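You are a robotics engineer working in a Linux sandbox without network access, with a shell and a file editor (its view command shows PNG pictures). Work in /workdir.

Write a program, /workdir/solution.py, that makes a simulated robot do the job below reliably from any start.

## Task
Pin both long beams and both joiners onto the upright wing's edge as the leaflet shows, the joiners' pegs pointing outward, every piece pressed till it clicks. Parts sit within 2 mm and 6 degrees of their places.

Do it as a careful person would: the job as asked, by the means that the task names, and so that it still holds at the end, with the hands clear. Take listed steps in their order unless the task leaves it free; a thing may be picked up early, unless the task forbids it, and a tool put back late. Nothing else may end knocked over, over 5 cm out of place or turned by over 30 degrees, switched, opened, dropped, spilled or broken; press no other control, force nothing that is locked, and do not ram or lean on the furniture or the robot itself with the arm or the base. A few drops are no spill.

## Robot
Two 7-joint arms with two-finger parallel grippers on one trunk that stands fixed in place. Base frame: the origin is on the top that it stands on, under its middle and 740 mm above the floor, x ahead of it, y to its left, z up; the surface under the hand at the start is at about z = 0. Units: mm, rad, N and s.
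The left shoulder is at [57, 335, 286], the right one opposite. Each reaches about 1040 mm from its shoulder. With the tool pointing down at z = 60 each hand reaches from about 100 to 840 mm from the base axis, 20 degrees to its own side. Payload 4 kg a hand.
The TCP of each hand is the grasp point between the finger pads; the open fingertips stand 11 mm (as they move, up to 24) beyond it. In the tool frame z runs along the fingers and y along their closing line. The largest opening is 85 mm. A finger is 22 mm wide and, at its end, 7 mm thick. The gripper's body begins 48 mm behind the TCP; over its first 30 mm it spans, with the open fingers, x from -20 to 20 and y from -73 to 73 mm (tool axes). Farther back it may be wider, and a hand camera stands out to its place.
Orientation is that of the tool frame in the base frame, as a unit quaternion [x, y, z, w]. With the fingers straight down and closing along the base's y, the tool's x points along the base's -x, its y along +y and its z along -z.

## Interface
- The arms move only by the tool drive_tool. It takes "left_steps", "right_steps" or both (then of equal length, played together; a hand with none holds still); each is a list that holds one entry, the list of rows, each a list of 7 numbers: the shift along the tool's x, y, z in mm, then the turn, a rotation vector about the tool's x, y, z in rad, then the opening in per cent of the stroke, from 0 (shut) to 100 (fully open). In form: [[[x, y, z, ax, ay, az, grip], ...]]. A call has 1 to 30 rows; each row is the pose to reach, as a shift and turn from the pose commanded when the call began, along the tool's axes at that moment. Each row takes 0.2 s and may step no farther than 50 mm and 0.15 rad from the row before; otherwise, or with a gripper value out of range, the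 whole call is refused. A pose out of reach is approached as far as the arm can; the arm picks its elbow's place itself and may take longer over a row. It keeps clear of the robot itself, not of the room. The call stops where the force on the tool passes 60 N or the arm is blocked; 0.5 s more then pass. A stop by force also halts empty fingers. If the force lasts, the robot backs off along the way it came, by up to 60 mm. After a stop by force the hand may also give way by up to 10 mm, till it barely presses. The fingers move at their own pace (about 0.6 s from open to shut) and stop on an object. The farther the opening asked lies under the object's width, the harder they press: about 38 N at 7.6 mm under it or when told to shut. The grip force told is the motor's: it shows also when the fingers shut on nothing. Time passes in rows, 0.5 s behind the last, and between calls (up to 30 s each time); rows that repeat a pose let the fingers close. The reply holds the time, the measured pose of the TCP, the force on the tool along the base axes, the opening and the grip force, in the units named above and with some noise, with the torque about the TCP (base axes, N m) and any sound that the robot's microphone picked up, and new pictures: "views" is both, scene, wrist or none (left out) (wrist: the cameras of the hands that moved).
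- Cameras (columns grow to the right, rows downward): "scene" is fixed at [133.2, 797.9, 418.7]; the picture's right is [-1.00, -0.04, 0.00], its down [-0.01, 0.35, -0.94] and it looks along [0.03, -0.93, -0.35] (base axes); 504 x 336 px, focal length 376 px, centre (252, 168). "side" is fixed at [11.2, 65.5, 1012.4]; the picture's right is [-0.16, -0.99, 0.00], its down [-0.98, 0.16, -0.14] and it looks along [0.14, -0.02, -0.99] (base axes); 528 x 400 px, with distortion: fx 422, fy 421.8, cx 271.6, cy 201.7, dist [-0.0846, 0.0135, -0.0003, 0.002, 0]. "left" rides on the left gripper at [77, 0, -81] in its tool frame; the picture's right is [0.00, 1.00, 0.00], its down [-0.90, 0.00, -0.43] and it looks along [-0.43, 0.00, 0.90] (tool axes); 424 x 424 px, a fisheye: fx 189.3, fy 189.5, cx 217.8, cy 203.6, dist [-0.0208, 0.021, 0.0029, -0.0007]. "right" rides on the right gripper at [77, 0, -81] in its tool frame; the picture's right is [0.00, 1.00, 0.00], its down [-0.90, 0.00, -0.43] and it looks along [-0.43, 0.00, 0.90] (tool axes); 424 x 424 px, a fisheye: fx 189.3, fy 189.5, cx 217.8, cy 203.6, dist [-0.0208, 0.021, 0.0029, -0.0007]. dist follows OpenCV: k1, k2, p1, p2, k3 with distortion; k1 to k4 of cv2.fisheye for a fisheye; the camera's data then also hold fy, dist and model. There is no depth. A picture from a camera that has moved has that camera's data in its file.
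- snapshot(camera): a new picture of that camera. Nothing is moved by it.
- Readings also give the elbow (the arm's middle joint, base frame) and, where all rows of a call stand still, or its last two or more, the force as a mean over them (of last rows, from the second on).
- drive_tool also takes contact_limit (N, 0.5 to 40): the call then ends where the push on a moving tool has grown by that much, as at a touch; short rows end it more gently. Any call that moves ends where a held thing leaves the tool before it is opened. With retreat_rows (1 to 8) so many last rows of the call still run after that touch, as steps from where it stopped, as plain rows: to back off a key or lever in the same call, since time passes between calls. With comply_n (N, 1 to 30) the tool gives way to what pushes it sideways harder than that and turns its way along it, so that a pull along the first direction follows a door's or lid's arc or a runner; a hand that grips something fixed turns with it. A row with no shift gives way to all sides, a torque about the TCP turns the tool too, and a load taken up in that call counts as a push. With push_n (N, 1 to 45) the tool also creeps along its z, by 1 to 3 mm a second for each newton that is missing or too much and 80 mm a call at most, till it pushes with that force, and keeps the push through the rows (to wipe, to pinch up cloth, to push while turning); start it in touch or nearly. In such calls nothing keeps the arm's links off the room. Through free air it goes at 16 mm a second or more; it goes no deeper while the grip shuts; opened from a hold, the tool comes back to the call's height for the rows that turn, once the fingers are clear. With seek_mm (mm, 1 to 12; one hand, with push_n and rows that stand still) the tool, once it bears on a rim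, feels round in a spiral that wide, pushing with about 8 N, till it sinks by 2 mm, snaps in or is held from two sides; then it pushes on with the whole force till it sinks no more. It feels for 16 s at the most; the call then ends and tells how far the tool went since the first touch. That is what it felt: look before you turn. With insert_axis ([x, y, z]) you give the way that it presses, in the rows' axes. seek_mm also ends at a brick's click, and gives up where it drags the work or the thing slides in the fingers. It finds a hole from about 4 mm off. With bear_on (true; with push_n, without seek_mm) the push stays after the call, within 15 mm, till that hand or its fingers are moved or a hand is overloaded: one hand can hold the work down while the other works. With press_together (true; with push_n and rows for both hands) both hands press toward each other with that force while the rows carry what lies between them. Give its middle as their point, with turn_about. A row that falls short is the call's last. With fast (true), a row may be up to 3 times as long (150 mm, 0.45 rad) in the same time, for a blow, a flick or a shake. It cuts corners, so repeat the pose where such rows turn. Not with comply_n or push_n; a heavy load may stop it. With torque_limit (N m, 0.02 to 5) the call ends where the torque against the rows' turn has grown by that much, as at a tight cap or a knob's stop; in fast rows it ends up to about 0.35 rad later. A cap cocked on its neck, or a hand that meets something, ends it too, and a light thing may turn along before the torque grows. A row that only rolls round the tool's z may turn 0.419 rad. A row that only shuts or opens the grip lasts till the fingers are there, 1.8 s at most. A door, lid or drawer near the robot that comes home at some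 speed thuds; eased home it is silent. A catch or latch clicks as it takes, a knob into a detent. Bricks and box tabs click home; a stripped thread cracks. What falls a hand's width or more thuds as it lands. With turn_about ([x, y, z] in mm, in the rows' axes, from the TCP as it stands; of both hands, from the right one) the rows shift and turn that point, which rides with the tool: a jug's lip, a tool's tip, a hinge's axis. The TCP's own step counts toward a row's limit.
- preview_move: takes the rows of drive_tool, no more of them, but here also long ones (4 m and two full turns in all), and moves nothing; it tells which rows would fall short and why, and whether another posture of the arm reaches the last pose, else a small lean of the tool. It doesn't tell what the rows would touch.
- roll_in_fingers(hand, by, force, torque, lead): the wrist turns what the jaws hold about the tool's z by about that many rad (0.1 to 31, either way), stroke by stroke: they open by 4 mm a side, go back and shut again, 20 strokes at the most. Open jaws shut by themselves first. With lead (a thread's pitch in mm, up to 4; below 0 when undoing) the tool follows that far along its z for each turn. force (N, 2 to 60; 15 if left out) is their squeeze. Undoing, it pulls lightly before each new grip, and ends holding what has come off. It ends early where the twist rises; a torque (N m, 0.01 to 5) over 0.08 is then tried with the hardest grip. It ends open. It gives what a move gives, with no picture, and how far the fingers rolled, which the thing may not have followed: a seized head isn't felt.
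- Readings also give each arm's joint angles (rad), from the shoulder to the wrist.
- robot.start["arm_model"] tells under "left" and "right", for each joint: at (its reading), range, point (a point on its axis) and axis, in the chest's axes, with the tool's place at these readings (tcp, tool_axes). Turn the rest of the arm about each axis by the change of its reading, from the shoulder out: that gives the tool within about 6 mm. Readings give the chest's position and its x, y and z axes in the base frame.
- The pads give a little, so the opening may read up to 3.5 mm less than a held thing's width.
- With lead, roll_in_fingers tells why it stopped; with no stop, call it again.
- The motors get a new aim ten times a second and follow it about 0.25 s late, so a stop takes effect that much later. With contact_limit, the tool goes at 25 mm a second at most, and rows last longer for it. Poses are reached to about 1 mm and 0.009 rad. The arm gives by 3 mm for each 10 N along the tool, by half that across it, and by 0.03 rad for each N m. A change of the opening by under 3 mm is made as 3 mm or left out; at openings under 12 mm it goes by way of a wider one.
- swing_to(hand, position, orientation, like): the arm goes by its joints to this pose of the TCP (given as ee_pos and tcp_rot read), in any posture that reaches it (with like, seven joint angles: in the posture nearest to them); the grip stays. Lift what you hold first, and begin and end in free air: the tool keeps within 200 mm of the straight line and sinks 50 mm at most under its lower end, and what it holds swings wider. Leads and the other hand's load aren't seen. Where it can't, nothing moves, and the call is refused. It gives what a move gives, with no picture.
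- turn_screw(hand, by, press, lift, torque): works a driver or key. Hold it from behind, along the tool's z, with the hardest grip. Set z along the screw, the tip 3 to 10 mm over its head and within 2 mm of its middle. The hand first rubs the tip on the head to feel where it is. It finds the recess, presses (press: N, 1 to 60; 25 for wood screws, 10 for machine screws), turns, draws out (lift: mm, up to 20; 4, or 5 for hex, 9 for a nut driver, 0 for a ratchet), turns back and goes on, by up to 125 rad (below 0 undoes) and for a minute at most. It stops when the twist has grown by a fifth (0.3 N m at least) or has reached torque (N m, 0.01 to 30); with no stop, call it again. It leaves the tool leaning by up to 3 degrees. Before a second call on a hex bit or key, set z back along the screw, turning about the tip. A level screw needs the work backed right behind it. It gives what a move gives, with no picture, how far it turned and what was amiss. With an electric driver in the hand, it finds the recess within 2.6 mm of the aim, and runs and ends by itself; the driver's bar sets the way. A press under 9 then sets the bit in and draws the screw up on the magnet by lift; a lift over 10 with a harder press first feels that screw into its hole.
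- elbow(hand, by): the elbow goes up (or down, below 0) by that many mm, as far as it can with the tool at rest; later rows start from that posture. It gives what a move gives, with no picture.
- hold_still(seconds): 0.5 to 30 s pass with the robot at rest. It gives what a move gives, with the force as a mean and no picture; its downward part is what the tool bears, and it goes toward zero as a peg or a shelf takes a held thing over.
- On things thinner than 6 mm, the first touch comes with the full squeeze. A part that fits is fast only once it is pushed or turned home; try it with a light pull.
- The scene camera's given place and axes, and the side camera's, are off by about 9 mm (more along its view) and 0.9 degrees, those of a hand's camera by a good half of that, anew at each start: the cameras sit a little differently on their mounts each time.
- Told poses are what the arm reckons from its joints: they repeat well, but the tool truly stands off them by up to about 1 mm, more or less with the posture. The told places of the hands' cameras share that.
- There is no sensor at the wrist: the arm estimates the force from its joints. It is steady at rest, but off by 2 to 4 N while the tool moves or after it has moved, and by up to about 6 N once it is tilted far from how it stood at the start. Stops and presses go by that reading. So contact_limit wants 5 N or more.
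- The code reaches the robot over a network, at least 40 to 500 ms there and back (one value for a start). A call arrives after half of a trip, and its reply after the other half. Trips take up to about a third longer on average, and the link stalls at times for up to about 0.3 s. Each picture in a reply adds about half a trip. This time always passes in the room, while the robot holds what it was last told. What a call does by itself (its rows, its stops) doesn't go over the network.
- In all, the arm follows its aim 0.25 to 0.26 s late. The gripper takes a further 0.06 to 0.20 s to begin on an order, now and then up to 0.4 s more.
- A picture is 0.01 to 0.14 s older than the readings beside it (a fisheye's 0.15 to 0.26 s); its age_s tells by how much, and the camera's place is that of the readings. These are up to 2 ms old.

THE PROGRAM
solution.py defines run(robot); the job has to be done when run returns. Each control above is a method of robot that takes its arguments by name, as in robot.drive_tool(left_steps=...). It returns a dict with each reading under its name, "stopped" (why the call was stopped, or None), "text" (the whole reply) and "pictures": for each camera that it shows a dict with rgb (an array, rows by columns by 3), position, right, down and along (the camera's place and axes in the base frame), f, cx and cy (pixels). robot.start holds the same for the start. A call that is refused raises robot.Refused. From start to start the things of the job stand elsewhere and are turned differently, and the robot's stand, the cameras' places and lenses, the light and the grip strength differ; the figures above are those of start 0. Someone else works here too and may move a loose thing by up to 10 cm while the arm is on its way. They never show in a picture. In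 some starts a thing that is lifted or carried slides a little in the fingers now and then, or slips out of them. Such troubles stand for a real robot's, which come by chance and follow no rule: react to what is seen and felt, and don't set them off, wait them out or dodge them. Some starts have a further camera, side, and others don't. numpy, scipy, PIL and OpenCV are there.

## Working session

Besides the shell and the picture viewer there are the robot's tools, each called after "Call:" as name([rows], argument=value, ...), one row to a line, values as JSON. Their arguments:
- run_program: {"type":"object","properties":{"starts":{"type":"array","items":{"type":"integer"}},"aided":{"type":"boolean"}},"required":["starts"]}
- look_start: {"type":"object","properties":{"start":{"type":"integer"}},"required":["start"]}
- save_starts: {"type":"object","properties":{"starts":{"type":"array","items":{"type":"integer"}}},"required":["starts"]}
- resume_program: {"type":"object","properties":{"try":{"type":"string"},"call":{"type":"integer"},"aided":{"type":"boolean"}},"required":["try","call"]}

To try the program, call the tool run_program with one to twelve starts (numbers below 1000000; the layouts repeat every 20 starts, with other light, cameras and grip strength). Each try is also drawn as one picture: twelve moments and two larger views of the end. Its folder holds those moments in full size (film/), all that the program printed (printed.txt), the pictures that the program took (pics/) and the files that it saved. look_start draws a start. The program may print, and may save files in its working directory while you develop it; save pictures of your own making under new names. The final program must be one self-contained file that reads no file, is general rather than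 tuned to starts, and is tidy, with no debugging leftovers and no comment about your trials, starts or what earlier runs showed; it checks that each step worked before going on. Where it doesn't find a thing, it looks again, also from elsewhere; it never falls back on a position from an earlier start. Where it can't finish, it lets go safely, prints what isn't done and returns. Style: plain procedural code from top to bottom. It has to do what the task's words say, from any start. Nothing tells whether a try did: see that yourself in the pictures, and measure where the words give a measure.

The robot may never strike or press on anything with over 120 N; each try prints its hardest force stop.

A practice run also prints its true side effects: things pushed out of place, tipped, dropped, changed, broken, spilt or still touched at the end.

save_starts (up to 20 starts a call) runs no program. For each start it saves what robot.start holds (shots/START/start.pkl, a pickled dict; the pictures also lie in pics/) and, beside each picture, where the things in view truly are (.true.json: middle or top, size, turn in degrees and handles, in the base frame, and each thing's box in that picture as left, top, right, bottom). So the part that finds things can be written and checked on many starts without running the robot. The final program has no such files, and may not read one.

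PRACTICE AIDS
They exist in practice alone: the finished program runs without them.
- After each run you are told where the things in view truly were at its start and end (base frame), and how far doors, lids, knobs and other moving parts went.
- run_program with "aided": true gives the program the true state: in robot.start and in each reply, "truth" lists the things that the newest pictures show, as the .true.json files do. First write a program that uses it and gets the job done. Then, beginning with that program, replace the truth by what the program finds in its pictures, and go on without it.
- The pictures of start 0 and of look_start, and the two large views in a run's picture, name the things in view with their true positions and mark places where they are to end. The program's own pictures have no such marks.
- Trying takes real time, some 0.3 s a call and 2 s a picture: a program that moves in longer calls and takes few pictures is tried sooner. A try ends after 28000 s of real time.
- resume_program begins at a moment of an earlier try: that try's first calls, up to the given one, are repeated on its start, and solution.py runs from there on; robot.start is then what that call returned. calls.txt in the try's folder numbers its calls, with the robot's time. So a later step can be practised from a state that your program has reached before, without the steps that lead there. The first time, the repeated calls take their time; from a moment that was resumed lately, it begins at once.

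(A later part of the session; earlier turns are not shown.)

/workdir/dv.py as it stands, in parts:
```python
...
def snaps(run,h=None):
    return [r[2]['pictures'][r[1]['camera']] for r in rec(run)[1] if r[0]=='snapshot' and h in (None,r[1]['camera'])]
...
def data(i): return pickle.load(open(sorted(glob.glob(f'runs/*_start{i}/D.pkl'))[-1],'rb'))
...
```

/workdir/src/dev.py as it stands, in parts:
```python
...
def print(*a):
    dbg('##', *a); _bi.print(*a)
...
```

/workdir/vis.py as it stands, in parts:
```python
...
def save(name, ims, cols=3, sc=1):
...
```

View /workdir/tmp/a.png

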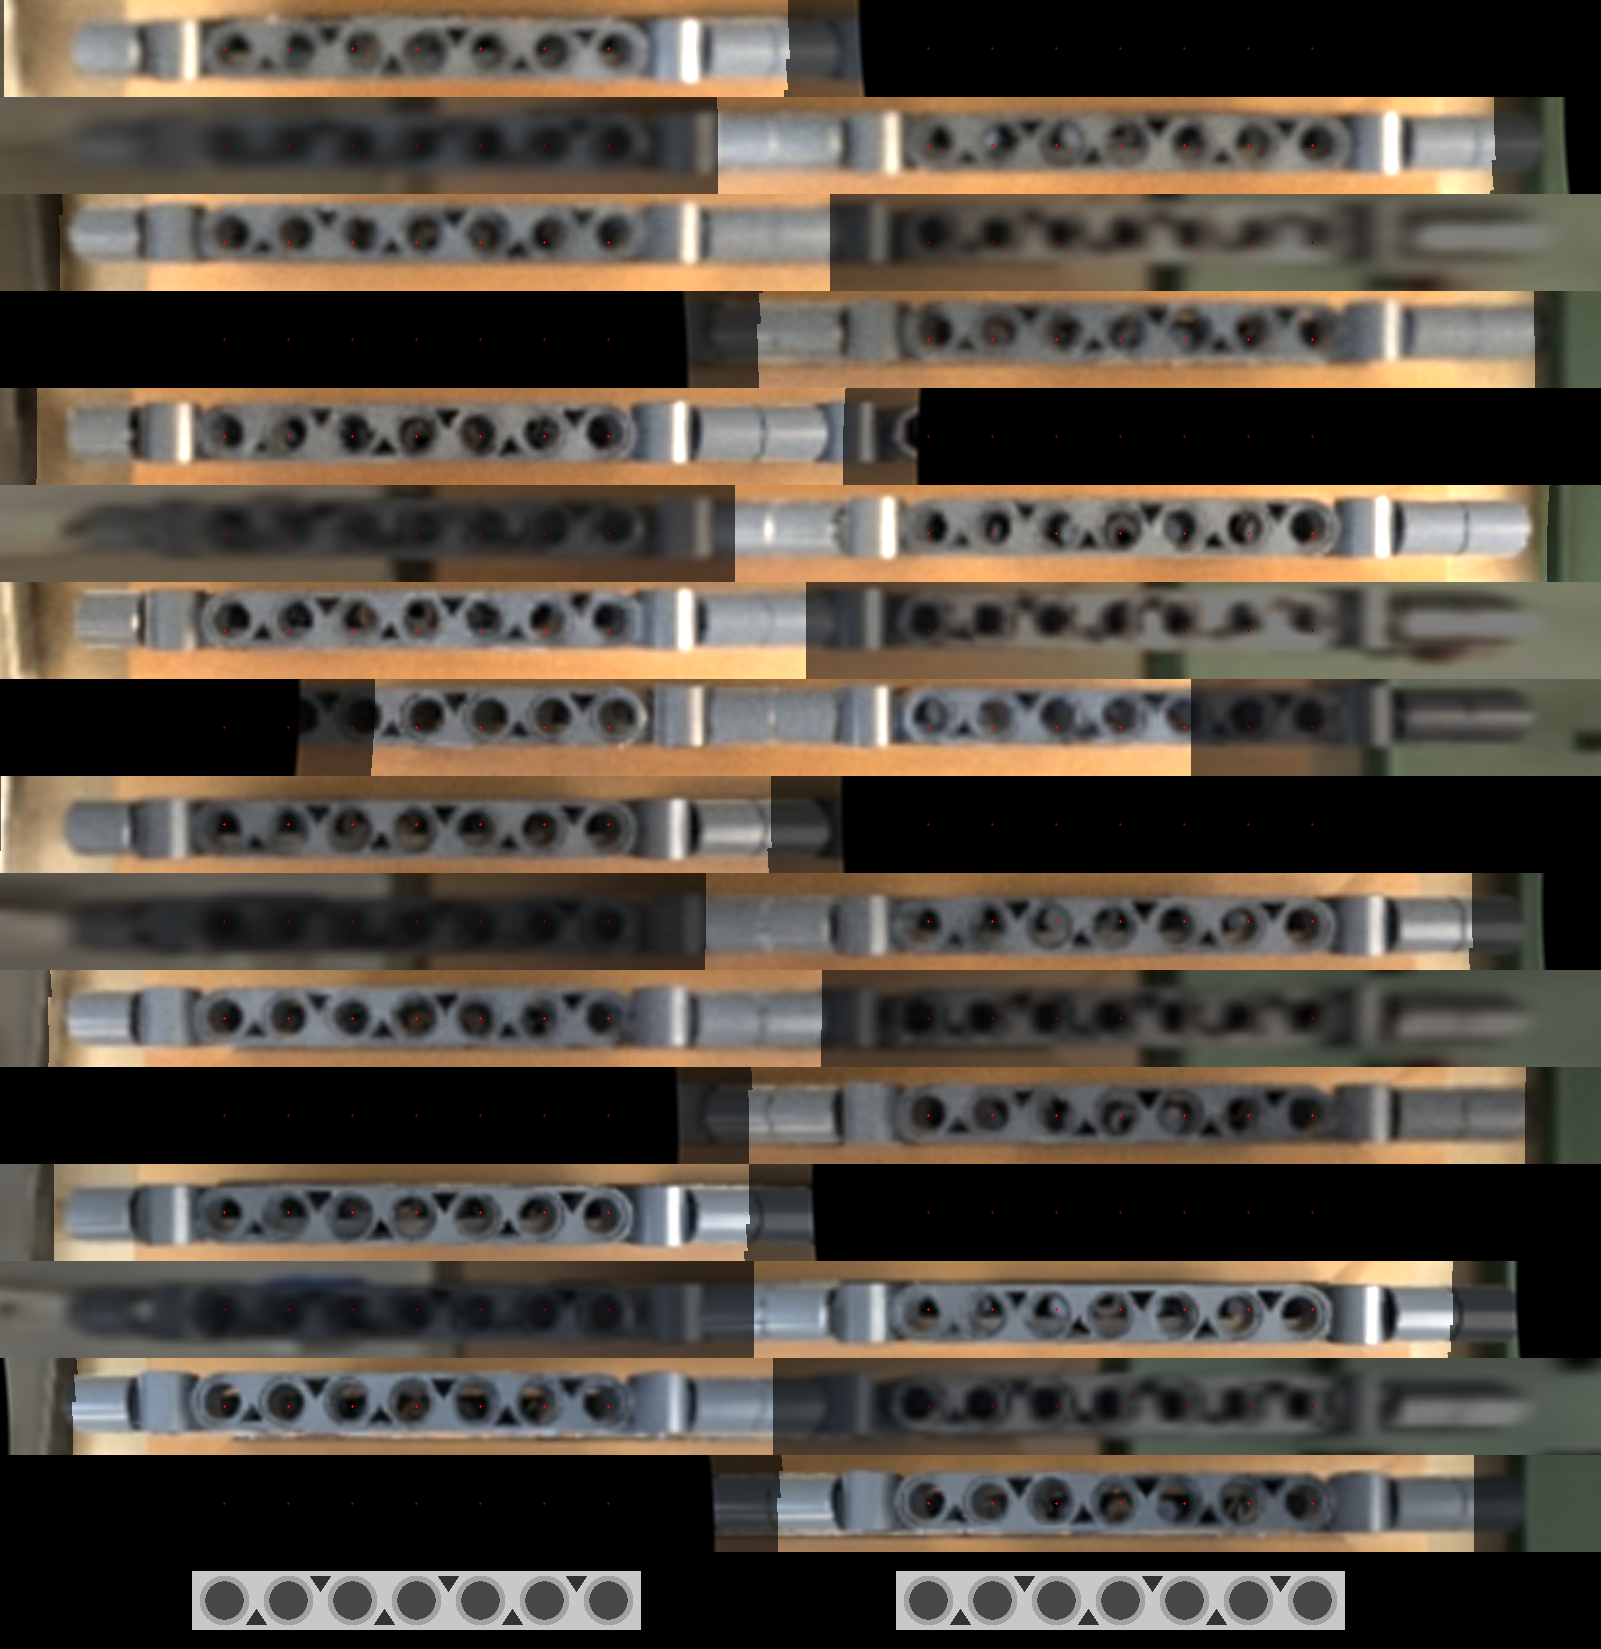

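```bash
cd /workdir && ls -la && cat src/p0.py src/p1.py
```

```text
total 124
drwxr-xr-x  8 agent agent  4096 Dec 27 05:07 .
drwxr-xr-x 22 root  root   4096 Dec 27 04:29 ..
-rw-r--r--  1 agent agent   613 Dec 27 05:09 dv.py
-rw-r--r--  1 agent agent  1717 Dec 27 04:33 ex1.py
-rw-r--r--  1 agent agent  1980 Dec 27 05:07 ex10.py
-rw-r--r--  1 agent agent  1308 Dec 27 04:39 ex2.py
-rw-r--r--  1 agent agent  1761 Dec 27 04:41 ex3.py
-rw-r--r--  1 agent agent  1502 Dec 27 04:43 ex4.py
-rw-r--r--  1 agent agent   651 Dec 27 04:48 ex5.py
-rw-r--r--  1 agent agent  1876 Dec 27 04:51 ex6.py
-rw-r--r--  1 agent agent   448 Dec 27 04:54 ex7.py
-rw-r--r--  1 agent agent  1034 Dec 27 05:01 ex8.py
-rw-r--r--  1 agent agent  1359 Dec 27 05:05 ex9.py
-rw-r--r--  1 agent agent  1823 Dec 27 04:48 exl.py
-rw-r--r--  1 agent agent  2456 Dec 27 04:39 kin.py
-rw-r--r--  1 agent agent  3581 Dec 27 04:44 lib0.py
-rw-r--r--  1 agent agent  3160 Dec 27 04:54 lib1.py
drwxr-xr-x  2 agent agent  4096 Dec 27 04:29 pics
drwxr-xr-x 44 agent agent  4096 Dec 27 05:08 runs
drwxr-xr-x 22 agent agent  4096 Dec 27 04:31 shots
-rw-r--r--  1 agent agent 19182 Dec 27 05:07 solution.py
drwxr-xr-x  2 agent agent  4096 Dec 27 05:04 src
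drwxr-xr-x  3 agent agent  4096 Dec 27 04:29 start0
-rw-r--r--  1 agent agent   681 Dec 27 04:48 t1.py
-rw-r--r--  1 agent agent   685 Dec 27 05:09 t2.py
drwxr-xr-x  2 agent agent  4096 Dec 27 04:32 tmp
-rw-r--r--  1 agent agent  2372 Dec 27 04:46 vis.py
"""Pins two beams and two joiners onto the upright wing's edge.

The right hand gathers the pins and passes each to the left hand, which holds it along its fingers.
The left hand sets all the parts. Everything is measured with the two hand cameras.
"""
import cv2
import numpy as np
from scipy.optimize import least_squares
from scipy.spatial.transform import Rotation

UP = np.array([0., 0., 1.])
TIP = 24.3                  # the nearly shut fingertips stand this far beyond the TCP
HANDS = ('left', 'right')
PARK = np.array([-0.8, 0.1, 0., 1.6, 0., 1.44, 0.])     # joint angles of an arm that waits

S = {}                      # the robot, its last reply, and what has been measured so far


class Trouble(Exception):
    """A step cannot be done."""


# ---------------------------------------------------------------- geometry and arm model

def unit(v):
    v = np.asarray(v, float)
    return v / np.linalg.norm(v)


def heading(degrees):
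    return np.array([np.cos(np.radians(degrees)), np.sin(np.radians(degrees)), 0.])


def azimuth(v):
    return np.degrees(np.arctan2(v[1], v[0]))


def turn(w):
    return cv2.Rodrigues(np.asarray(w, float))[0]


def rotvec(R):
    return Rotation.from_matrix(R).as_rotvec()


def frame(z, x):
    z = unit(z)
    x = unit(x - z * (np.asarray(x) @ z))
    return np.column_stack([x, np.cross(z, x), z])


def facing(side, pitch=0., roll=0.):
    """The tool pointing down, its camera toward the azimuth `side`. A positive pitch raises the camera."""
    return frame(-UP, heading(side)) @ turn([0, np.radians(pitch), 0]) @ turn([np.radians(roll), 0, 0])


def arm_model(start, hand):
    m = start['arm_model'][hand]
    C, c = np.array(start['chest axes']).T, np.array(start['chest position'])
    return dict(at=np.array(m['at']), limit=np.array(m['range']), point=np.array(m['point']) @ C.T + c,
                axis=np.array([unit(C @ a) for a in m['axis']]), tcp=C @ m['tcp'] + c,
                R=Rotation.from_matrix(C @ np.array(m['tool_axes']).T).as_matrix())


def forward(hand, q):
    """The tool's pose at these joint angles, and each joint's point and axis."""
    arm = S['arm'][hand]
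    R, t, points, axes = np.eye(3), np.zeros(3), [], []
    for point, axis, angle in zip(arm['point'], arm['axis'], q - arm['at']):
        points.append(R @ point + t)
        axes.append(R @ axis)
        R = R @ turn(axis * angle)
        t = points[-1] - R @ point
    return R @ arm['tcp'] + t, R @ arm['R'], np.array(points), np.array(axes)


def inverse(hand, p, R, q, free=(0, 1, 2, 3, 4, 5, 6), rounds=15):
    """The joint angles nearest to q that reach the pose, or None."""
    q, free = np.array(q, float), list(free)
    for _ in range(rounds):
        P, Q, points, axes = forward(hand, q)
        e = np.r_[(p - P) / 300, cv2.Rodrigues(R @ Q.T)[0].ravel()]
        if e @ e < 1e-6:
            return q
        J = np.vstack([np.cross(axes, P - points).T / 300, axes.T])[:, free]
        step = J.T @ np.linalg.solve(J @ J.T + (1e-4 + 0.02 * e @ e) * np.eye(6), e)
        q[free] += step * min(1, 0.6 / np.abs(step).max())
    return None


def room(hand, q):
    """How far the joints are from their stops."""
    limit = S['arm'][hand]['limit']
    return min((q - limit[:, 0]).min(), (limit[:, 1] - q).min())


def posture(hand, p, R):
    """The joint angles that reach the pose with the elbow on top, or None."""
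    shoulder = S['arm'][hand]['point'][1]
    wrist = p - 309 * R[:, 2] - shoulder
    if not 250 < np.linalg.norm(wrist) < 722:
        return None
    side = np.sign(shoulder[1])
    q = np.array([side * -np.arctan2(wrist[1], wrist[0]), 0.5, 0, 1.5, 0, 1.1, 0])
    T = forward(hand, q)[1].T @ R
    q[6] = np.arctan2(T[1, 0], T[0, 0]) * np.sign(S['arm'][hand]['axis'][6] @ S['arm'][hand]['R'][:, 2])
    q = inverse(hand, p, R, q, free=(0, 1, 3, 4, 5, 6), rounds=30)
    if q is None:
        return None
    q = (q + np.pi) % (2 * np.pi) - np.pi
    return q if room(hand, q) > 0.04 else None


# ---------------------------------------------------------------- moving

def pose(hand):
    reply = S['reply']
    return np.array(reply[hand + '_ee_pos'], float), Rotation.from_quat(reply[hand + '_tcp_rot']).as_matrix()


def joints(hand):
    return np.array(S['reply'][hand + '_joint angles'], float)


def width(hand):
    return S['reply'][hand + '_gripper_width']


def force(hand):
    return np.array(S['reply'][hand + '_wrist_force'], float)


def heard(sound):
    return any(line.startswith('heard') and sound in line for line in S['reply']['text'].split('\n'))


def begin(robot):
    S.clear()
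    S.update(robot=robot, reply=robot.start, arm={h: arm_model(robot.start, h) for h in HANDS})
    S['aim'] = {h: pose(h) for h in HANDS}
    S['grip'] = {h: min(100., width(h) / 0.85) for h in HANDS}
    S['mount'] = {h: np.zeros(6) for h in HANDS}


def path(p0, R0, p1, R1, step=45., laps=0):
    """Poses on the straight way between two poses; laps are whole extra turns about the tool's z."""
    lean = np.cross(R0[:, 2], R1[:, 2])
    lean *= np.arctan2(np.linalg.norm(lean), R0[:, 2] @ R1[:, 2]) / (np.linalg.norm(lean) + 1e-12)
    T = (turn(lean) @ R0).T @ R1
    twist = np.arctan2(T[1, 0], T[0, 0]) + 2 * np.pi * laps
    n = int(np.ceil(max(1, np.linalg.norm(p1 - p0) / step, np.hypot(np.linalg.norm(lean), twist) / 0.135)))
    return [(p0 + (p1 - p0) * t, turn(lean * t) @ R0 @ turn(UP * twist * t)) for t in np.arange(1, n + 1) / n]


def drive(hand, poses, opening=None, rest=1, **options):
    """Plays these poses with the fingers set to `opening` mm. Tells whether nothing stopped the hand."""
    if opening is not None:
        S['grip'][hand] = min(100., opening / 0.85)
    poses = poses + poses[-1:] * rest
    while poses:
        count = len(poses) if len(poses) <= 22 else 18
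        part, poses = poses[:count], poses[count:]
        p0, R0 = S['aim'][hand]
        rows = [np.r_[R0.T @ (p - p0), rotvec(R0.T @ R), S['grip'][hand]].tolist() for p, R in part]
        S['reply'] = S['robot'].drive_tool(**{hand + '_steps': [rows]}, **options)
        S['aim'][hand] = part[-1]
        if S['reply']['stopped'] or 'short' in S['reply']['text']:
            S['aim'][hand] = pose(hand)
            return False
    return True


def retake_aim(hand):
    """In free air the tool stands where it was sent: corrects the reckoning of the commanded pose."""
    (p0, R0), (p, R) = S['aim'][hand], pose(hand)
    share = 1. if np.linalg.norm(p - p0) > 1.5 else 0.25
    S['aim'][hand] = p0 + share * (p - p0), turn(share * rotvec(R @ R0.T)) @ R0


def move(hand, p=None, R=None, opening=None, step=45., rest=1, **options):
    """A straight move."""
    p0, R0 = S['aim'][hand]
    p, R = p0 if p is None else np.asarray(p, float), R0 if R is None else R
    return drive(hand, path(p0, R0, p, R, step), opening, rest, **options)


def shift(hand, by, **options):
    return move(hand, S['aim'][hand][0] + by, **options)


def set_fingers(hand, opening):
    return move(hand, opening=opening, rest=3)


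def swing(hand, q, splits=2):
    """Goes to these joint angles, in parts if the robot finds no way at once."""
    p, R = forward(hand, q)[:2]
    try:
        S['reply'] = S['robot'].swing_to(hand=hand, position=p.tolist(), like=q.tolist(),
                                         orientation=Rotation.from_matrix(R).as_quat().tolist())
    except S['robot'].Refused:
        return splits > 0 and swing(hand, (joints(hand) + q) / 2, splits - 1) and swing(hand, q, splits - 1)
    S['aim'][hand] = pose(hand)
    return not S['reply']['stopped']


def least_room(hand, poses):
    """The least room that the joints keep while the tool follows these poses."""
    q, least = joints(hand), np.inf
    for p, R in poses:
        q = inverse(hand, p, R, q)
        if q is None:
            return -9.
        least = min(least, room(hand, q))
    return least


def travel(hand, p, R, opening=None):
    """Goes through free air, with the wrist turning the way that its joint allows. Tells whether it arrived."""
    p = np.asarray(p, float)
    for attempt in range(3):
        ways = []
        for laps in (0, 1, -1):
            poses = path(*S['aim'][hand], p, R, laps=laps)
            ways.append((least_room(hand, poses) - 0.001 * abs(laps), poses))
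            if ways[-1][0] > 0.08:
                break
        arrived = drive(hand, max(ways, key=lambda way: way[0])[1], opening)
        retake_aim(hand)
        here, there = pose(hand)
        if np.linalg.norm(here - p) < 1.5 and np.linalg.norm(rotvec(there @ R.T)) < 0.02:
            return True
        if not arrived and here[2] > 150:
            level_elbow(hand, 0.)
    return False


def level_elbow(hand, beyond=0.5):
    """Brings an elbow that has drifted aside back on top. Only for a hand well up in free air."""
    q = posture(hand, *S['aim'][hand])
    if q is not None and np.abs(q - joints(hand)).max() > beyond:
        swing(hand, q, 0)


def park(hand):
    return travel(hand, *forward(hand, PARK)[:2])
```

```bash
cd /workdir && cat src/p2.py src/p3.py src/dev.py && echo ------- && cat dv.py && echo ------ && cat ex10.py
```

```text
# ---------------------------------------------------------------- cameras

CAMERA = np.array([77., 0., -81.])      # a hand's camera in its tool frame


def view_of(picture, mount):
    """A picture with its camera's place and axes, corrected by the mount's measured error."""
    R = np.column_stack([picture['right'], picture['down'], picture['along']])
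    return dict(picture, R=R @ turn(mount[3:]), p=picture['position'] + R @ mount[:3])


def look(hand):
    picture = S['robot'].snapshot(camera=hand)['pictures'][hand]
    return view_of(dict(picture, opening=width(hand)), S['mount'][hand])


def project(view, P):
    d = (P - view['p']) @ view['R']
    r = np.hypot(d[..., 0], d[..., 1]) + 1e-9
    t = np.arctan2(r, d[..., 2])
    scale = t * np.polyval([*view['dist'][::-1], 1], t * t) / r
    return d[..., :2] * scale[..., None] * [view['f'], view['fy']] + [view['cx'], view['cy']]


def rays(view, pixels):
    u = (np.asarray(pixels, float) - [view['cx'], view['cy']]) / [view['f'], view['fy']]
    r = np.linalg.norm(u, axis=-1, keepdims=True) + 1e-9
    table = np.linspace(0, 1.5, 600)
    t = np.interp(r, table * np.polyval([*view['dist'][::-1], 1], table * table), table)
    return np.concatenate([u / r * np.sin(t), np.cos(t)], -1) @ view['R'].T


def on_level(view, pixels, z):
    d = rays(view, pixels)
    return view['p'] + d * (z - view['p'][2]) / np.minimum(d[..., 2:], -1e-3)


def clear_part(opening):
    """The pixels of a hand camera that show neither the lens's rim nor the own fingers."""
    row, col = np.mgrid[:424, :424]
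    return (np.hypot(col - 212, row - 212) < 198) & (row < 222 + np.maximum(0, np.abs(col - 214) - 60 - opening) * 0.5)


def resample(view, P, image=None):
    q = project(view, P).astype(np.float32)
    return cv2.remap(view['rgb'] if image is None else image, q[..., 0], q[..., 1], cv2.INTER_CUBIC if image is None else cv2.INTER_LINEAR)


def track(first, other, corners):
    """Where the corners of the first view lie in the other one; NaN where they are lost."""
    grid = np.dstack(np.meshgrid(np.arange(424), np.arange(424)))
    rough = lambda pixels: first['p'] + 300 * rays(first, pixels)
    grey = lambda rgb: cv2.cvtColor(rgb, cv2.COLOR_RGB2GRAY).astype(np.float32)
    flat = lambda g: np.clip(128 + 150 * (g - cv2.GaussianBlur(g, (0, 0), 6)) / (cv2.GaussianBlur(g, (0, 0), 6) + 30), 0, 255).astype(np.uint8)
    a, b = flat(grey(first['rgb'])), flat(grey(resample(other, rough(grid))))
    options = dict(winSize=(11, 11), maxLevel=2, criteria=(3, 40, 0.005))
    there, found, _ = cv2.calcOpticalFlowPyrLK(a, b, corners, None, **options)
    back, refound, _ = cv2.calcOpticalFlowPyrLK(b, a, there, None, **options)
    pixels = project(other, rough(there))
    col, row = np.clip(np.round(pixels), 0, 423).astype(int).T
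    good = (found & refound).ravel().astype(bool) & (np.linalg.norm(back - corners, axis=1) < 0.2) & clear_part(85)[row, col]
    for i in np.flatnonzero(good):
        patches = [cv2.getRectSubPix(image, (11, 11), tuple(map(float, at[i]))) for image, at in ((a, corners), (b, there))]
        good[i] = cv2.matchTemplate(*patches, cv2.TM_CCOEFF_NORMED)[0, 0] > 0.9
    pixels[~good] = np.nan
    return pixels


def fit_mount(pictures):
    """Bundle adjustment. Gives the camera's offset on its mount and the points of the room that it used."""
    views = [view_of(picture, np.zeros(6)) for picture in pictures]
    pixels, owner = [], []
    for i, first in enumerate(views):
        grey = cv2.cvtColor(first['rgb'], cv2.COLOR_RGB2GRAY)
        corners = cv2.goodFeaturesToTrack(grey, 200, 0.005, 6, mask=clear_part(85).astype(np.uint8), blockSize=5)[:, 0]
        pixels.append([np.nan * corners if other is first else track(first, other, corners) for other in views])
        owner.append(np.c_[np.full(len(corners), i), rays(first, corners) @ first['R']])
    pixels, owner = np.concatenate(pixels, 1), np.concatenate(owner)
    seen, anchor, ray = ~np.isnan(pixels[..., 0]), owner[:, 0].astype(int), owner[:, 1:]
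    pixels = np.nan_to_num(pixels)

    def misses(mount, nearness):
        fitted = [view_of(picture, mount) for picture in pictures]
        p, R = (np.array([view[key] for view in fitted])[anchor] for key in 'pR')
        points = p + np.einsum('nij,nj->ni', R, ray) * 300 / nearness[:, None]
        return np.array([project(view, points) for view in fitted]) - pixels, points

    mount, nearness = np.zeros(6), np.ones(len(ray))
    size = np.array([5, 5, 5, .008, .008, .008])
    for scale in np.geomspace(10, 0.3, 25):
        miss = misses(mount, nearness)[0]
        w = seen / (1 + (miss ** 2).sum(2) / scale ** 2) ** 2
        J = np.stack([(misses(mount + d, nearness)[0] - miss) * 1e3 for d in np.diag(size * 1e-3)], -1)
        K = (misses(mount, nearness + 1e-4)[0] - miss) * 1e4
        KK = np.einsum('vn,vnk,vnk->n', w, K, K) + 0.1
        KJ, Km = np.einsum('vn,vnk,vnki->ni', w, K, J), np.einsum('vn,vnk,vnk->n', w, K, miss)
        A = np.einsum('vn,vnki,vnkj->ij', w, J, J) - (KJ / KK[:, None]).T @ KJ + np.eye(6)
        b = np.einsum('vn,vnki,vnk->i', w, J, miss) - KJ.T @ (Km / KK) + mount / size
        step = -np.linalg.solve(A, b)
        mount, nearness = mount + step * size, np.clip(nearness - (Km + KJ @ step) / KK, 0.03, 6)
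    miss, points = misses(mount, nearness)
    good = seen & (np.linalg.norm(miss, axis=2) < 0.6)
    S['stat'] = good.sum(1), np.round(np.median(np.linalg.norm(miss[seen],axis=1)),2), np.sqrt(np.diag(np.linalg.inv(A)))[:3]*5*0.3
    return mount, points[(good.sum(0) >= 3) & (KK > 200)]


def aim_camera(hand, p, R, opening=None):
    """Brings the hand's camera to p, the tool's axes being R, and takes a picture."""
    travel(hand, p - R @ CAMERA, R, opening)
    return look(hand)


def calibrate(hand):
    """Measures how the hand's camera sits on its mount. Gives the points of the room seen on the way."""
    sign = 1 if hand == 'left' else -1
    pictures = []
    for side, pitch, roll, offset in ((-90, 0, 0, (20, -25, 0)), (-90, 20, 15, (-15, 10, 15)), (-40, 25, -15, (25, 20, 10)),
                                      (0, 0, 0, (0, 0, -10)), (0, -15, 20, (-25, -30, 0)), (40, 25, 10, (20, 35, 15)),
                                      (90, 20, -15, (-20, 15, 10)), (90, 0, 0, (25, -20, 0))):
        p = (np.array([245., -50, 260]) + offset) * [1, sign, 1]
        pictures.append(aim_camera(hand, p, facing(sign * (side - 60), pitch, sign * roll), 85))
    S['mount'][hand], points = fit_mount(pictures)
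    return points


# ---------------------------------------------------------------- the wing

WING_TOP = 102.
PITCH = 8.
WING_HOLES = [*range(0, 7), *range(11, 18)]


def level_picture(view, centre, along, half, res):
    """The view as seen from above on the level of `centre`: columns run along `along`. Also the points and where they are seen."""
    a, b = (np.arange(-h, h + res / 2, res) for h in half)
    P = centre + a[None, :, None] * along + b[:, None, None] * np.cross(along, UP)
    valid = resample(view, P, clear_part(view['opening']).astype(np.float32)) > 0.99
    return resample(view, P).astype(np.float32), P, valid


def wing_pattern(a, b):
    """How dark the wing's edge is at `a` mm along it from hole 0 and `b` mm across, and where that is known."""
    dark, known = np.zeros(a.shape), np.zeros(a.shape)
    for k in WING_HOLES:
        r = np.hypot(a - PITCH * k, b)
        dark += 0.6 * (r < 2.4) + 0.25 * (r < 3.1)
        known += (np.abs(a - PITCH * k) <= 4) & (np.abs(b) < 3.7)
        if k + 1 in WING_HOLES:
            side = b * (1 if k % 2 == (k > 8) else -1)
            dark += (side < 3.1) & (np.abs(a - PITCH * k - 4) < (side - 1.0) * 0.65)
    return dark, known > 0


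import pickle as _pk, builtins as _bi, traceback as _tb
def dbg(*a):
    with open('log.txt', 'a') as f: _bi.print(*a, file=f)
def print(*a):
    dbg('##', *a); _bi.print(*a)
class _Proxy:
    def __init__(s, r): s._r = r; s.start = r.start; s.Refused = r.Refused; s.rec = []; s.n = 0
    def __getattr__(s, name):
        def call(**kw):
            try: rep = getattr(s._r, name)(**kw)
            except s._r.Refused as e:
                s.rec.append((name, kw, str(e))); dbg(len(s.rec), name, 'REFUSED', str(e)[:200]); raise
            s.rec.append((name, kw, rep))
            if name == 'snapshot': dbg(len(s.rec), 'snap', kw['camera']); return rep
            if name == 'preview_move': return rep
            h = kw.get('hand') or ('left' if 'left_steps' in kw else 'right')
            tx = [l for l in rep['text'].split('\n') if not l.startswith(('left_', 'right_', 'chest', 'time', 'left joints', 'right joints'))]
            rows = kw.get(h + '_steps', [[]])[0]
            opt = {k: v for k, v in kw.items() if k in ('push_n', 'seek_mm', 'contact_limit', 'comply_n')}
            dbg(len(s.rec), name[:2] + h[0].upper(), '%.0f' % rep['time'], len(rows), rep[h + '_ee_pos'], 'F', rep[h + '_wrist_force'], 'w', rep[h + '_gripper_width'],
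                'q', np.round(rep[h + '_joint angles'], 1).tolist() if len(rows) > 6 or name != 'drive_tool' else '', opt or '', '|'.join(t[:140] for t in tx))
            return rep
        return call
_run = run
def run(robot):
    p = _Proxy(robot)
    try: _run(p)
    except Exception:
        dbg(_tb.format_exc()); raise
    finally: _pk.dump((dict(robot.start), p.rec), open('rec.pkl', 'wb'))
-------
import pickle,glob,time,sys
import numpy as np, cv2
from vis import save
np.set_printoptions(suppress=True,precision=2,linewidth=200)
def rec(run):
    return pickle.load(open(sorted(glob.glob(f'runs/{run}/rec.pkl'))[-1],'rb'))
def snaps(run,h=None):
    return [r[2]['pictures'][r[1]['camera']] for r in rec(run)[1] if r[0]=='snapshot' and h in (None,r[1]['camera'])]
def src(*n): return ''.join(open(f'src/p{k}.py').read() for k in n)
def data(i): return pickle.load(open(sorted(glob.glob(f'runs/*_start{i}/D.pkl'))[-1],'rb'))
def tr(D,name): return [t for k,t in D['truth'].items() if k!='pin' and k[0]==name]
------
def run(robot):
    begin(robot); D = {}; T = {}
    def note():
        for t in robot.snapshot(camera=h)['truth']:
            if t['name'].endswith('pin'):
                if all(np.linalg.norm(np.subtract(t['centre'], u['centre'])) > 3 for u in T.setdefault('pin', [])): T['pin'].append(t)
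            else: T[t['name'], tuple(t['centre'])] = t
    for h in HANDS: move(h, pose(h)[0] * [1, 1, 0] + [0, 0, 400])
    swing('right', PARK); swing('left', np.array([0.7, .2, 0, 1.6, 0, 1.34, 1.5]))
    W = np.array([t for t in robot.start['truth'] if t['name'] == 'upright wing'][0]['centre']) * [1, 1, 0]
    h = 'left'
    D['cloudL'] = calibrate(h); D['statL'] = S['stat']
    R = facing(-90)
    D['wing'] = [aim_camera(h, W + [3, 10, 210], R)] + [aim_camera(h, W + [0, y, 181], R) for y in (48, -40)]
    shift(h, UP * 70)
    D['beams'] = [aim_camera(h, W + [x, -250, 230], R) for x in (0, 60)]; note()
    D['parts'] = []
    for (n, c), t in list(T.items()) if 'pin' not in T else [kv for kv in T.items() if kv[0] != 'pin']:
        if n in ('long beam', 'joiner'):
            D['parts'].append((t, aim_camera(h, np.array(c) * [1, 1, 0] + [0, 0, 125], facing(t['yaw']), 30)))
    shift(h, UP * 250); swing(h, PARK)
    h = 'right'
    swing(h, np.array([0.7, .2, 0, 1.6, 0, 1.34, -1.5]))
    D['cloudR'] = calibrate(h); D['statR'] = S['stat']
    D['over'] = []
    for x, y in ((-35, 190), (80, 200), (20, 280)):
        D['over'].append(aim_camera(h, W + [x, y, 230], facing(75), 0)); note()
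    D['pins'] = []
    for t in T['pin']:
        c = np.array(t['centre']) * [1, 1, 0]; az = azimuth(c - [60, -330, 0]); R = facing(az)
        if c[1] < W[1] + 190: R = facing(az - 150)
        travel(h, c + [0, 0, 230] - R @ CAMERA, R)
        D['pins'].append((t, [aim_camera(h, c + R[:, 1] * s + [0, 0, 130], R) for s in (-22, 22)]))
        shift(h, UP * 100)
    D['mount'] = S['mount']; D['truth'] = T; D['W'] = W
    import pickle; pickle.dump(D, open('D.pkl', 'wb'))
```

```bash
cd /workdir && cat vis.py && cat ex6.py && ls runs && ls start0/pics && cat t2.py
```

```text
import numpy as np, cv2, pickle, glob
def project(pic, P):
    P = np.asarray(P, float)
    d = P - pic['position']
    x, y, z = d @ pic['right'], d @ pic['down'], d @ pic['along']
    fy = pic.get('fy', pic['f'])
    if pic.get('model') == 'fisheye':
        r = np.hypot(x, y) + 1e-9; t = np.arctan2(r, z); k = pic['dist']; t2 = t * t
        s = t * (1 + t2 * (k[0] + t2 * (k[1] + t2 * (k[2] + t2 * k[3])))) / r
        return np.stack([pic['cx'] + pic['f'] * x * s, pic['cy'] + fy * y * s], -1)
    x, y = x / z, y / z
    if 'dist' in pic:
        k1, k2, p1, p2, k3 = pic['dist']; r2 = x * x + y * y; s = 1 + r2 * (k1 + r2 * (k2 + r2 * k3))
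        x, y = x * s + 2 * p1 * x * y + p2 * (r2 + 2 * x * x), y * s + p1 * (r2 + 2 * y * y) + 2 * p2 * x * y
    return np.stack([pic['cx'] + pic['f'] * x, pic['cy'] + fy * y], -1)
def rect(pic, o, u, v, ur, vr, res):
    a = np.arange(ur[0], ur[1], res); b = np.arange(vr[0], vr[1], res)
    P = np.asarray(o, float) + a[None, :, None] * np.asarray(u, float) + b[:, None, None] * np.asarray(v, float)
    q = project(pic, P).astype(np.float32)
    return cv2.remap(pic['rgb'], q[..., 0], q[..., 1], cv2.INTER_CUBIC)
def load(run, pat='*'):
    return [pickle.load(open(f, 'rb')) for f in sorted(glob.glob(f'runs/{run}*/p{pat}.pkl'))]
def save(name, ims, cols=3, sc=1):
    if isinstance(ims, np.ndarray): ims = [ims]; cols = 1
    ims = [i if i.ndim == 3 else np.dstack([i] * 3) for i in ims]
    ims = [cv2.resize(np.clip(i, 0, 255).astype(np.uint8), None, fx=sc, fy=sc, interpolation=cv2.INTER_CUBIC) for i in ims]
    h = max(i.shape[0] for i in ims); w = max(i.shape[1] for i in ims)
    cols = min(cols, len(ims))
    while len(ims) % cols: ims.append(np.zeros((h, w, 3), np.uint8))
    ims = [cv2.copyMakeBorder(i, 0, h - i.shape[0], 0, w - i.shape[1], 0) for i in ims]
    cv2.imwrite(name, np.vstack([np.hstack(ims[k:k + cols]) for k in range(0, len(ims), cols)])[:, :, ::-1])
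import json
def survey(i, pat='*'):
    return load('00[678]_start%d/../00[678]_start%d' % (i, i), pat) if False else [pickle.load(open(f, 'rb')) for f in sorted(glob.glob(f'runs/00[678]_start{i}/p{pat}.pkl'))]
def things(i):
    T = {}
    for p in survey(i):
        for t in p['state']['truth']: T[(t['name'], tuple(t['centre']))] = t
    return list(T.values())
def thing(i, name): return [t for t in things(i) if t['name'] == name]
def pick_pin(c,yaw,L,flip=1,z0=0,inside=6):
    a=np.radians(yaw-90); d=flip*np.array([np.cos(a),np.sin(a),0]); c=np.array(c,float)
    R=frame([0,0,-1],d)
    p=c-d*(L/2-inside+11)
    travel('right',[p[0],p[1],200],R,grip=16)
    line('right',[p[0],p[1],35+z0])
    line('right',[p[0],p[1],25+z0],step=5); settle('right',[p[0],p[1],25+z0])
    line('right',grip=0,hold=3); snap('right','pin')
    line('right',[p[0],p[1],200]); snap('right','pin')
def hand_over(L,inside=6):
    Ra=frame([0,1,-1],[0,1,1]); Pa=np.array([310,-40,200.])
    travel('right',Pa,Ra); snap('right','held')
    Rb=frame([0,-1,-1],[-1,0,0])
    tip=Pa+Ra@[11+L-inside,0,21.8]
    p=tip-Rb[:,2]*(24.3-6.5)
    travel('left',p-Rb[:,2]*100,Rb,grip=20)
    line('left',p-Rb[:,2]*20); snap('left','ho'); snap('right','ho')
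    line('left',p,step=5); extra(); settle('left',p); snap('left','ho'); snap('right','ho')
    line('left',grip=0,hold=3); log('  other','right'); snap('left','ho'); snap('right','ho')
    line('right',grip=25,hold=3); log('  other','left'); snap('left','ho'); snap('right','ho')
    line('right',Pa-Ra[:,2]*15); snap('left','ho'); snap('right','ho')
    line('right',Pa-Ra[:,2]*100)
    travel('right',[330,-330,330],down())
def run(robot):
    begin(robot)
    travel('left',[300,560,380],down(-0)); normalise('left'); normalise('right')
    pick_pin([289,287,3],52,24)
    hand_over(24)
    H=np.array([250,12,102.])
    travel('left',H+[0,0,80],down()); snap('left','ins'); pins('left')
    line('left',H+[0,0,24.3+17.5+4]); settle('left',H+[0,0,24.3+17.5+4]); snap('left','ins'); pins('left')
    for k in range(1,10):
        line('left',S['cmd']['left'][0]-[0,0,2],hold=2); extra()
        if S['r']['left_wrist_force'][2]>25: break
    snap('left','ins'); pins('left')
    line('left',grip=25,hold=3); extra()
    line('left',H+[0,0,60]); snap('left','ins'); pins('left')
002_start0
003_start0
004_start0
005_start0
006_start0
006_start1
007_start10
007_start2
007_start3
007_start4
007_start5
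007_start6
007_start7
007_start8
007_start9
008_start11
008_start12
008_start13
008_start14
008_start15
008_start16
008_start17
008_start18
008_start19
009_start9
010_start9
011_start9
012_start9
013_start9
014_start11
014_start15
015_start17
016_start0
016_start1
016_start2
016_start3
016_start4
016_start5
016_start6
016_start7
016_start8
016_start9
000_left.json
000_left.png
000_right.json
000_right.png
000_scene.json
000_scene.png
000_side.json
000_side.png
from dv import *
ims=[]
for i in range(10):
    D=data(i); print(i,D['statL'][1],D['statR'][1],D['statL'][0].min(),D['statR'][0].min(),D['mount']['left'][:3],D['mount']['right'][:3])
    im=np.full((450,320,3),255,np.uint8)
    for key in ('cloudL','cloudR'):
        P=D[key]
        for p in P:
            c=(255,0,0) if abs(p[2]-102)<4 and p[0]<330 else (0,0,255) if p[2]>25 else (0,160,0) if p[2]>-10 else (200,200,200)
            cv2.circle(im,(int(p[0]/2),int(225-p[1]/2)),1,c,-1)
        w=P[(abs(P[:,2]-102)<4)&(P[:,0]<330)&(P[:,0]>120)]; print('   ',len(w),np.median(w,0)-D['W'],np.percentile(w[:,1],[2,98])-D['W'][1])
    im[:,-1]=0; ims.append(im)
save('tmp/a.png',ims,5)
```

View /workdir/start0/pics/000_side.png

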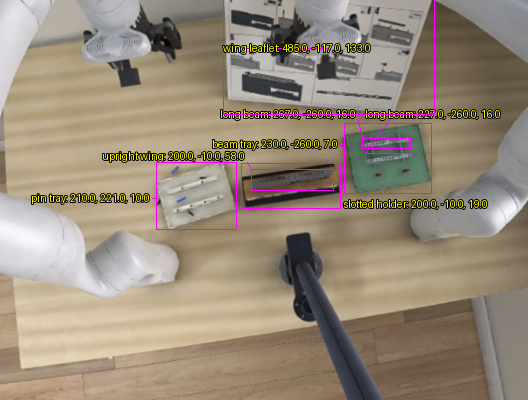

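View /workdir/start0/pics/000_scene.png

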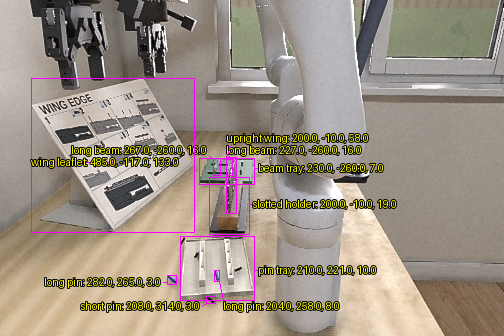

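```bash
cd /workdir && cat > t2.py <<'E'
from dv import *
D=data(0)
sn=snaps('016_start0','left')
ims=[s['rgb'] for s in (sn[0],sn[3],sn[7])]+[v['rgb'] for v in D['wing']]
save('tmp/a.png',ims,3)
for k,v in D['truth'].items(): print(k, v if k!='pin' else [(t['name'],t['centre'],t.get('yaw')) for t in v])
E
python t2.py
```

```text
pin [('long pin', [204.0, 258.0, 8.0], -167.0), ('long pin', [282.0, 265.0, 3.0], 53.0), ('short pin', [167.0, 239.0, 8.0], 142.0), ('short pin', [208.0, 314.0, 3.0], -134.0), ('short pin', [250.0, 198.0, 8.0], -28.0), ('short pin', [286.0, 149.0, 7.0], 9.0)]
('long beam', (227.0, -260.0, 16.0)) {'name': 'long beam', 'centre': [227.0, -260.0, 16.0], 'size': [119.0, 7.0, 8.0], 'yaw': -90.0, 'tilt': 0, 'foot_top_z': [12.0, 20.0]}
('long beam', (267.0, -260.0, 16.0)) {'name': 'long beam', 'centre': [267.0, -260.0, 16.0], 'size': [119.0, 7.0, 8.0], 'yaw': -90.0, 'tilt': 0, 'foot_top_z': [12.0, 20.0]}
('joiner', (190.0, -226.0, 16.0)) {'name': 'joiner', 'centre': [190.0, -226.0, 16.0], 'size': [16.0, 7.0, 8.0], 'yaw': -90.0, 'tilt': 0, 'foot_top_z': [12.0, 20.0]}
('joiner', (190.0, -296.0, 16.0)) {'name': 'joiner', 'centre': [190.0, -296.0, 16.0], 'size': [16.0, 7.0, 8.0], 'yaw': -90.0, 'tilt': 0, 'foot_top_z': [12.0, 20.0]}
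('beam tray', (230.0, -260.0, 7.0)) {'name': 'beam tray', 'centre': [230.0, -260.0, 7.0], 'size': [190.0, 150.0, 14.0], 'yaw': -90.0, 'tilt': 0, 'foot_top_z': [0.0, 14.0]}
('upright wing', (200.0, -10.0, 58.0)) {'name': 'upright wing', 'centre': [200.0, -10.0, 58.0], 'size': [183.0, 8.0, 88.0], 'yaw': -90.0, 'tilt': 0, 'foot_top_z': [14.0, 102.0]}
('slotted holder', (200.0, -10.0, 19.0)) {'name': 'slotted holder', 'centre': [200.0, -10.0, 19.0], 'size': [232.0, 76.0, 38.0], 'yaw': -90.0, 'tilt': 0, 'foot_top_z': [0.0, 38.0]}
('wing leaflet', (485.0, -117.0, 133.0)) {'name': 'wing leaflet', 'centre': [485.0, -117.0, 133.0], 'size': [420.0, 193.0, 265.0], 'yaw': -104.0, 'tilt': 0, 'foot_top_z': [0.0, 265.0]}
('pin tray', (210.0, 221.0, 10.0)) {'name': 'pin tray', 'centre': [210.0, 221.0, 10.0], 'size': [170.0, 120.0, 19.0], 'yaw': -81.0, 'tilt': 0, 'foot_top_z': [0.0, 19.0]}
```

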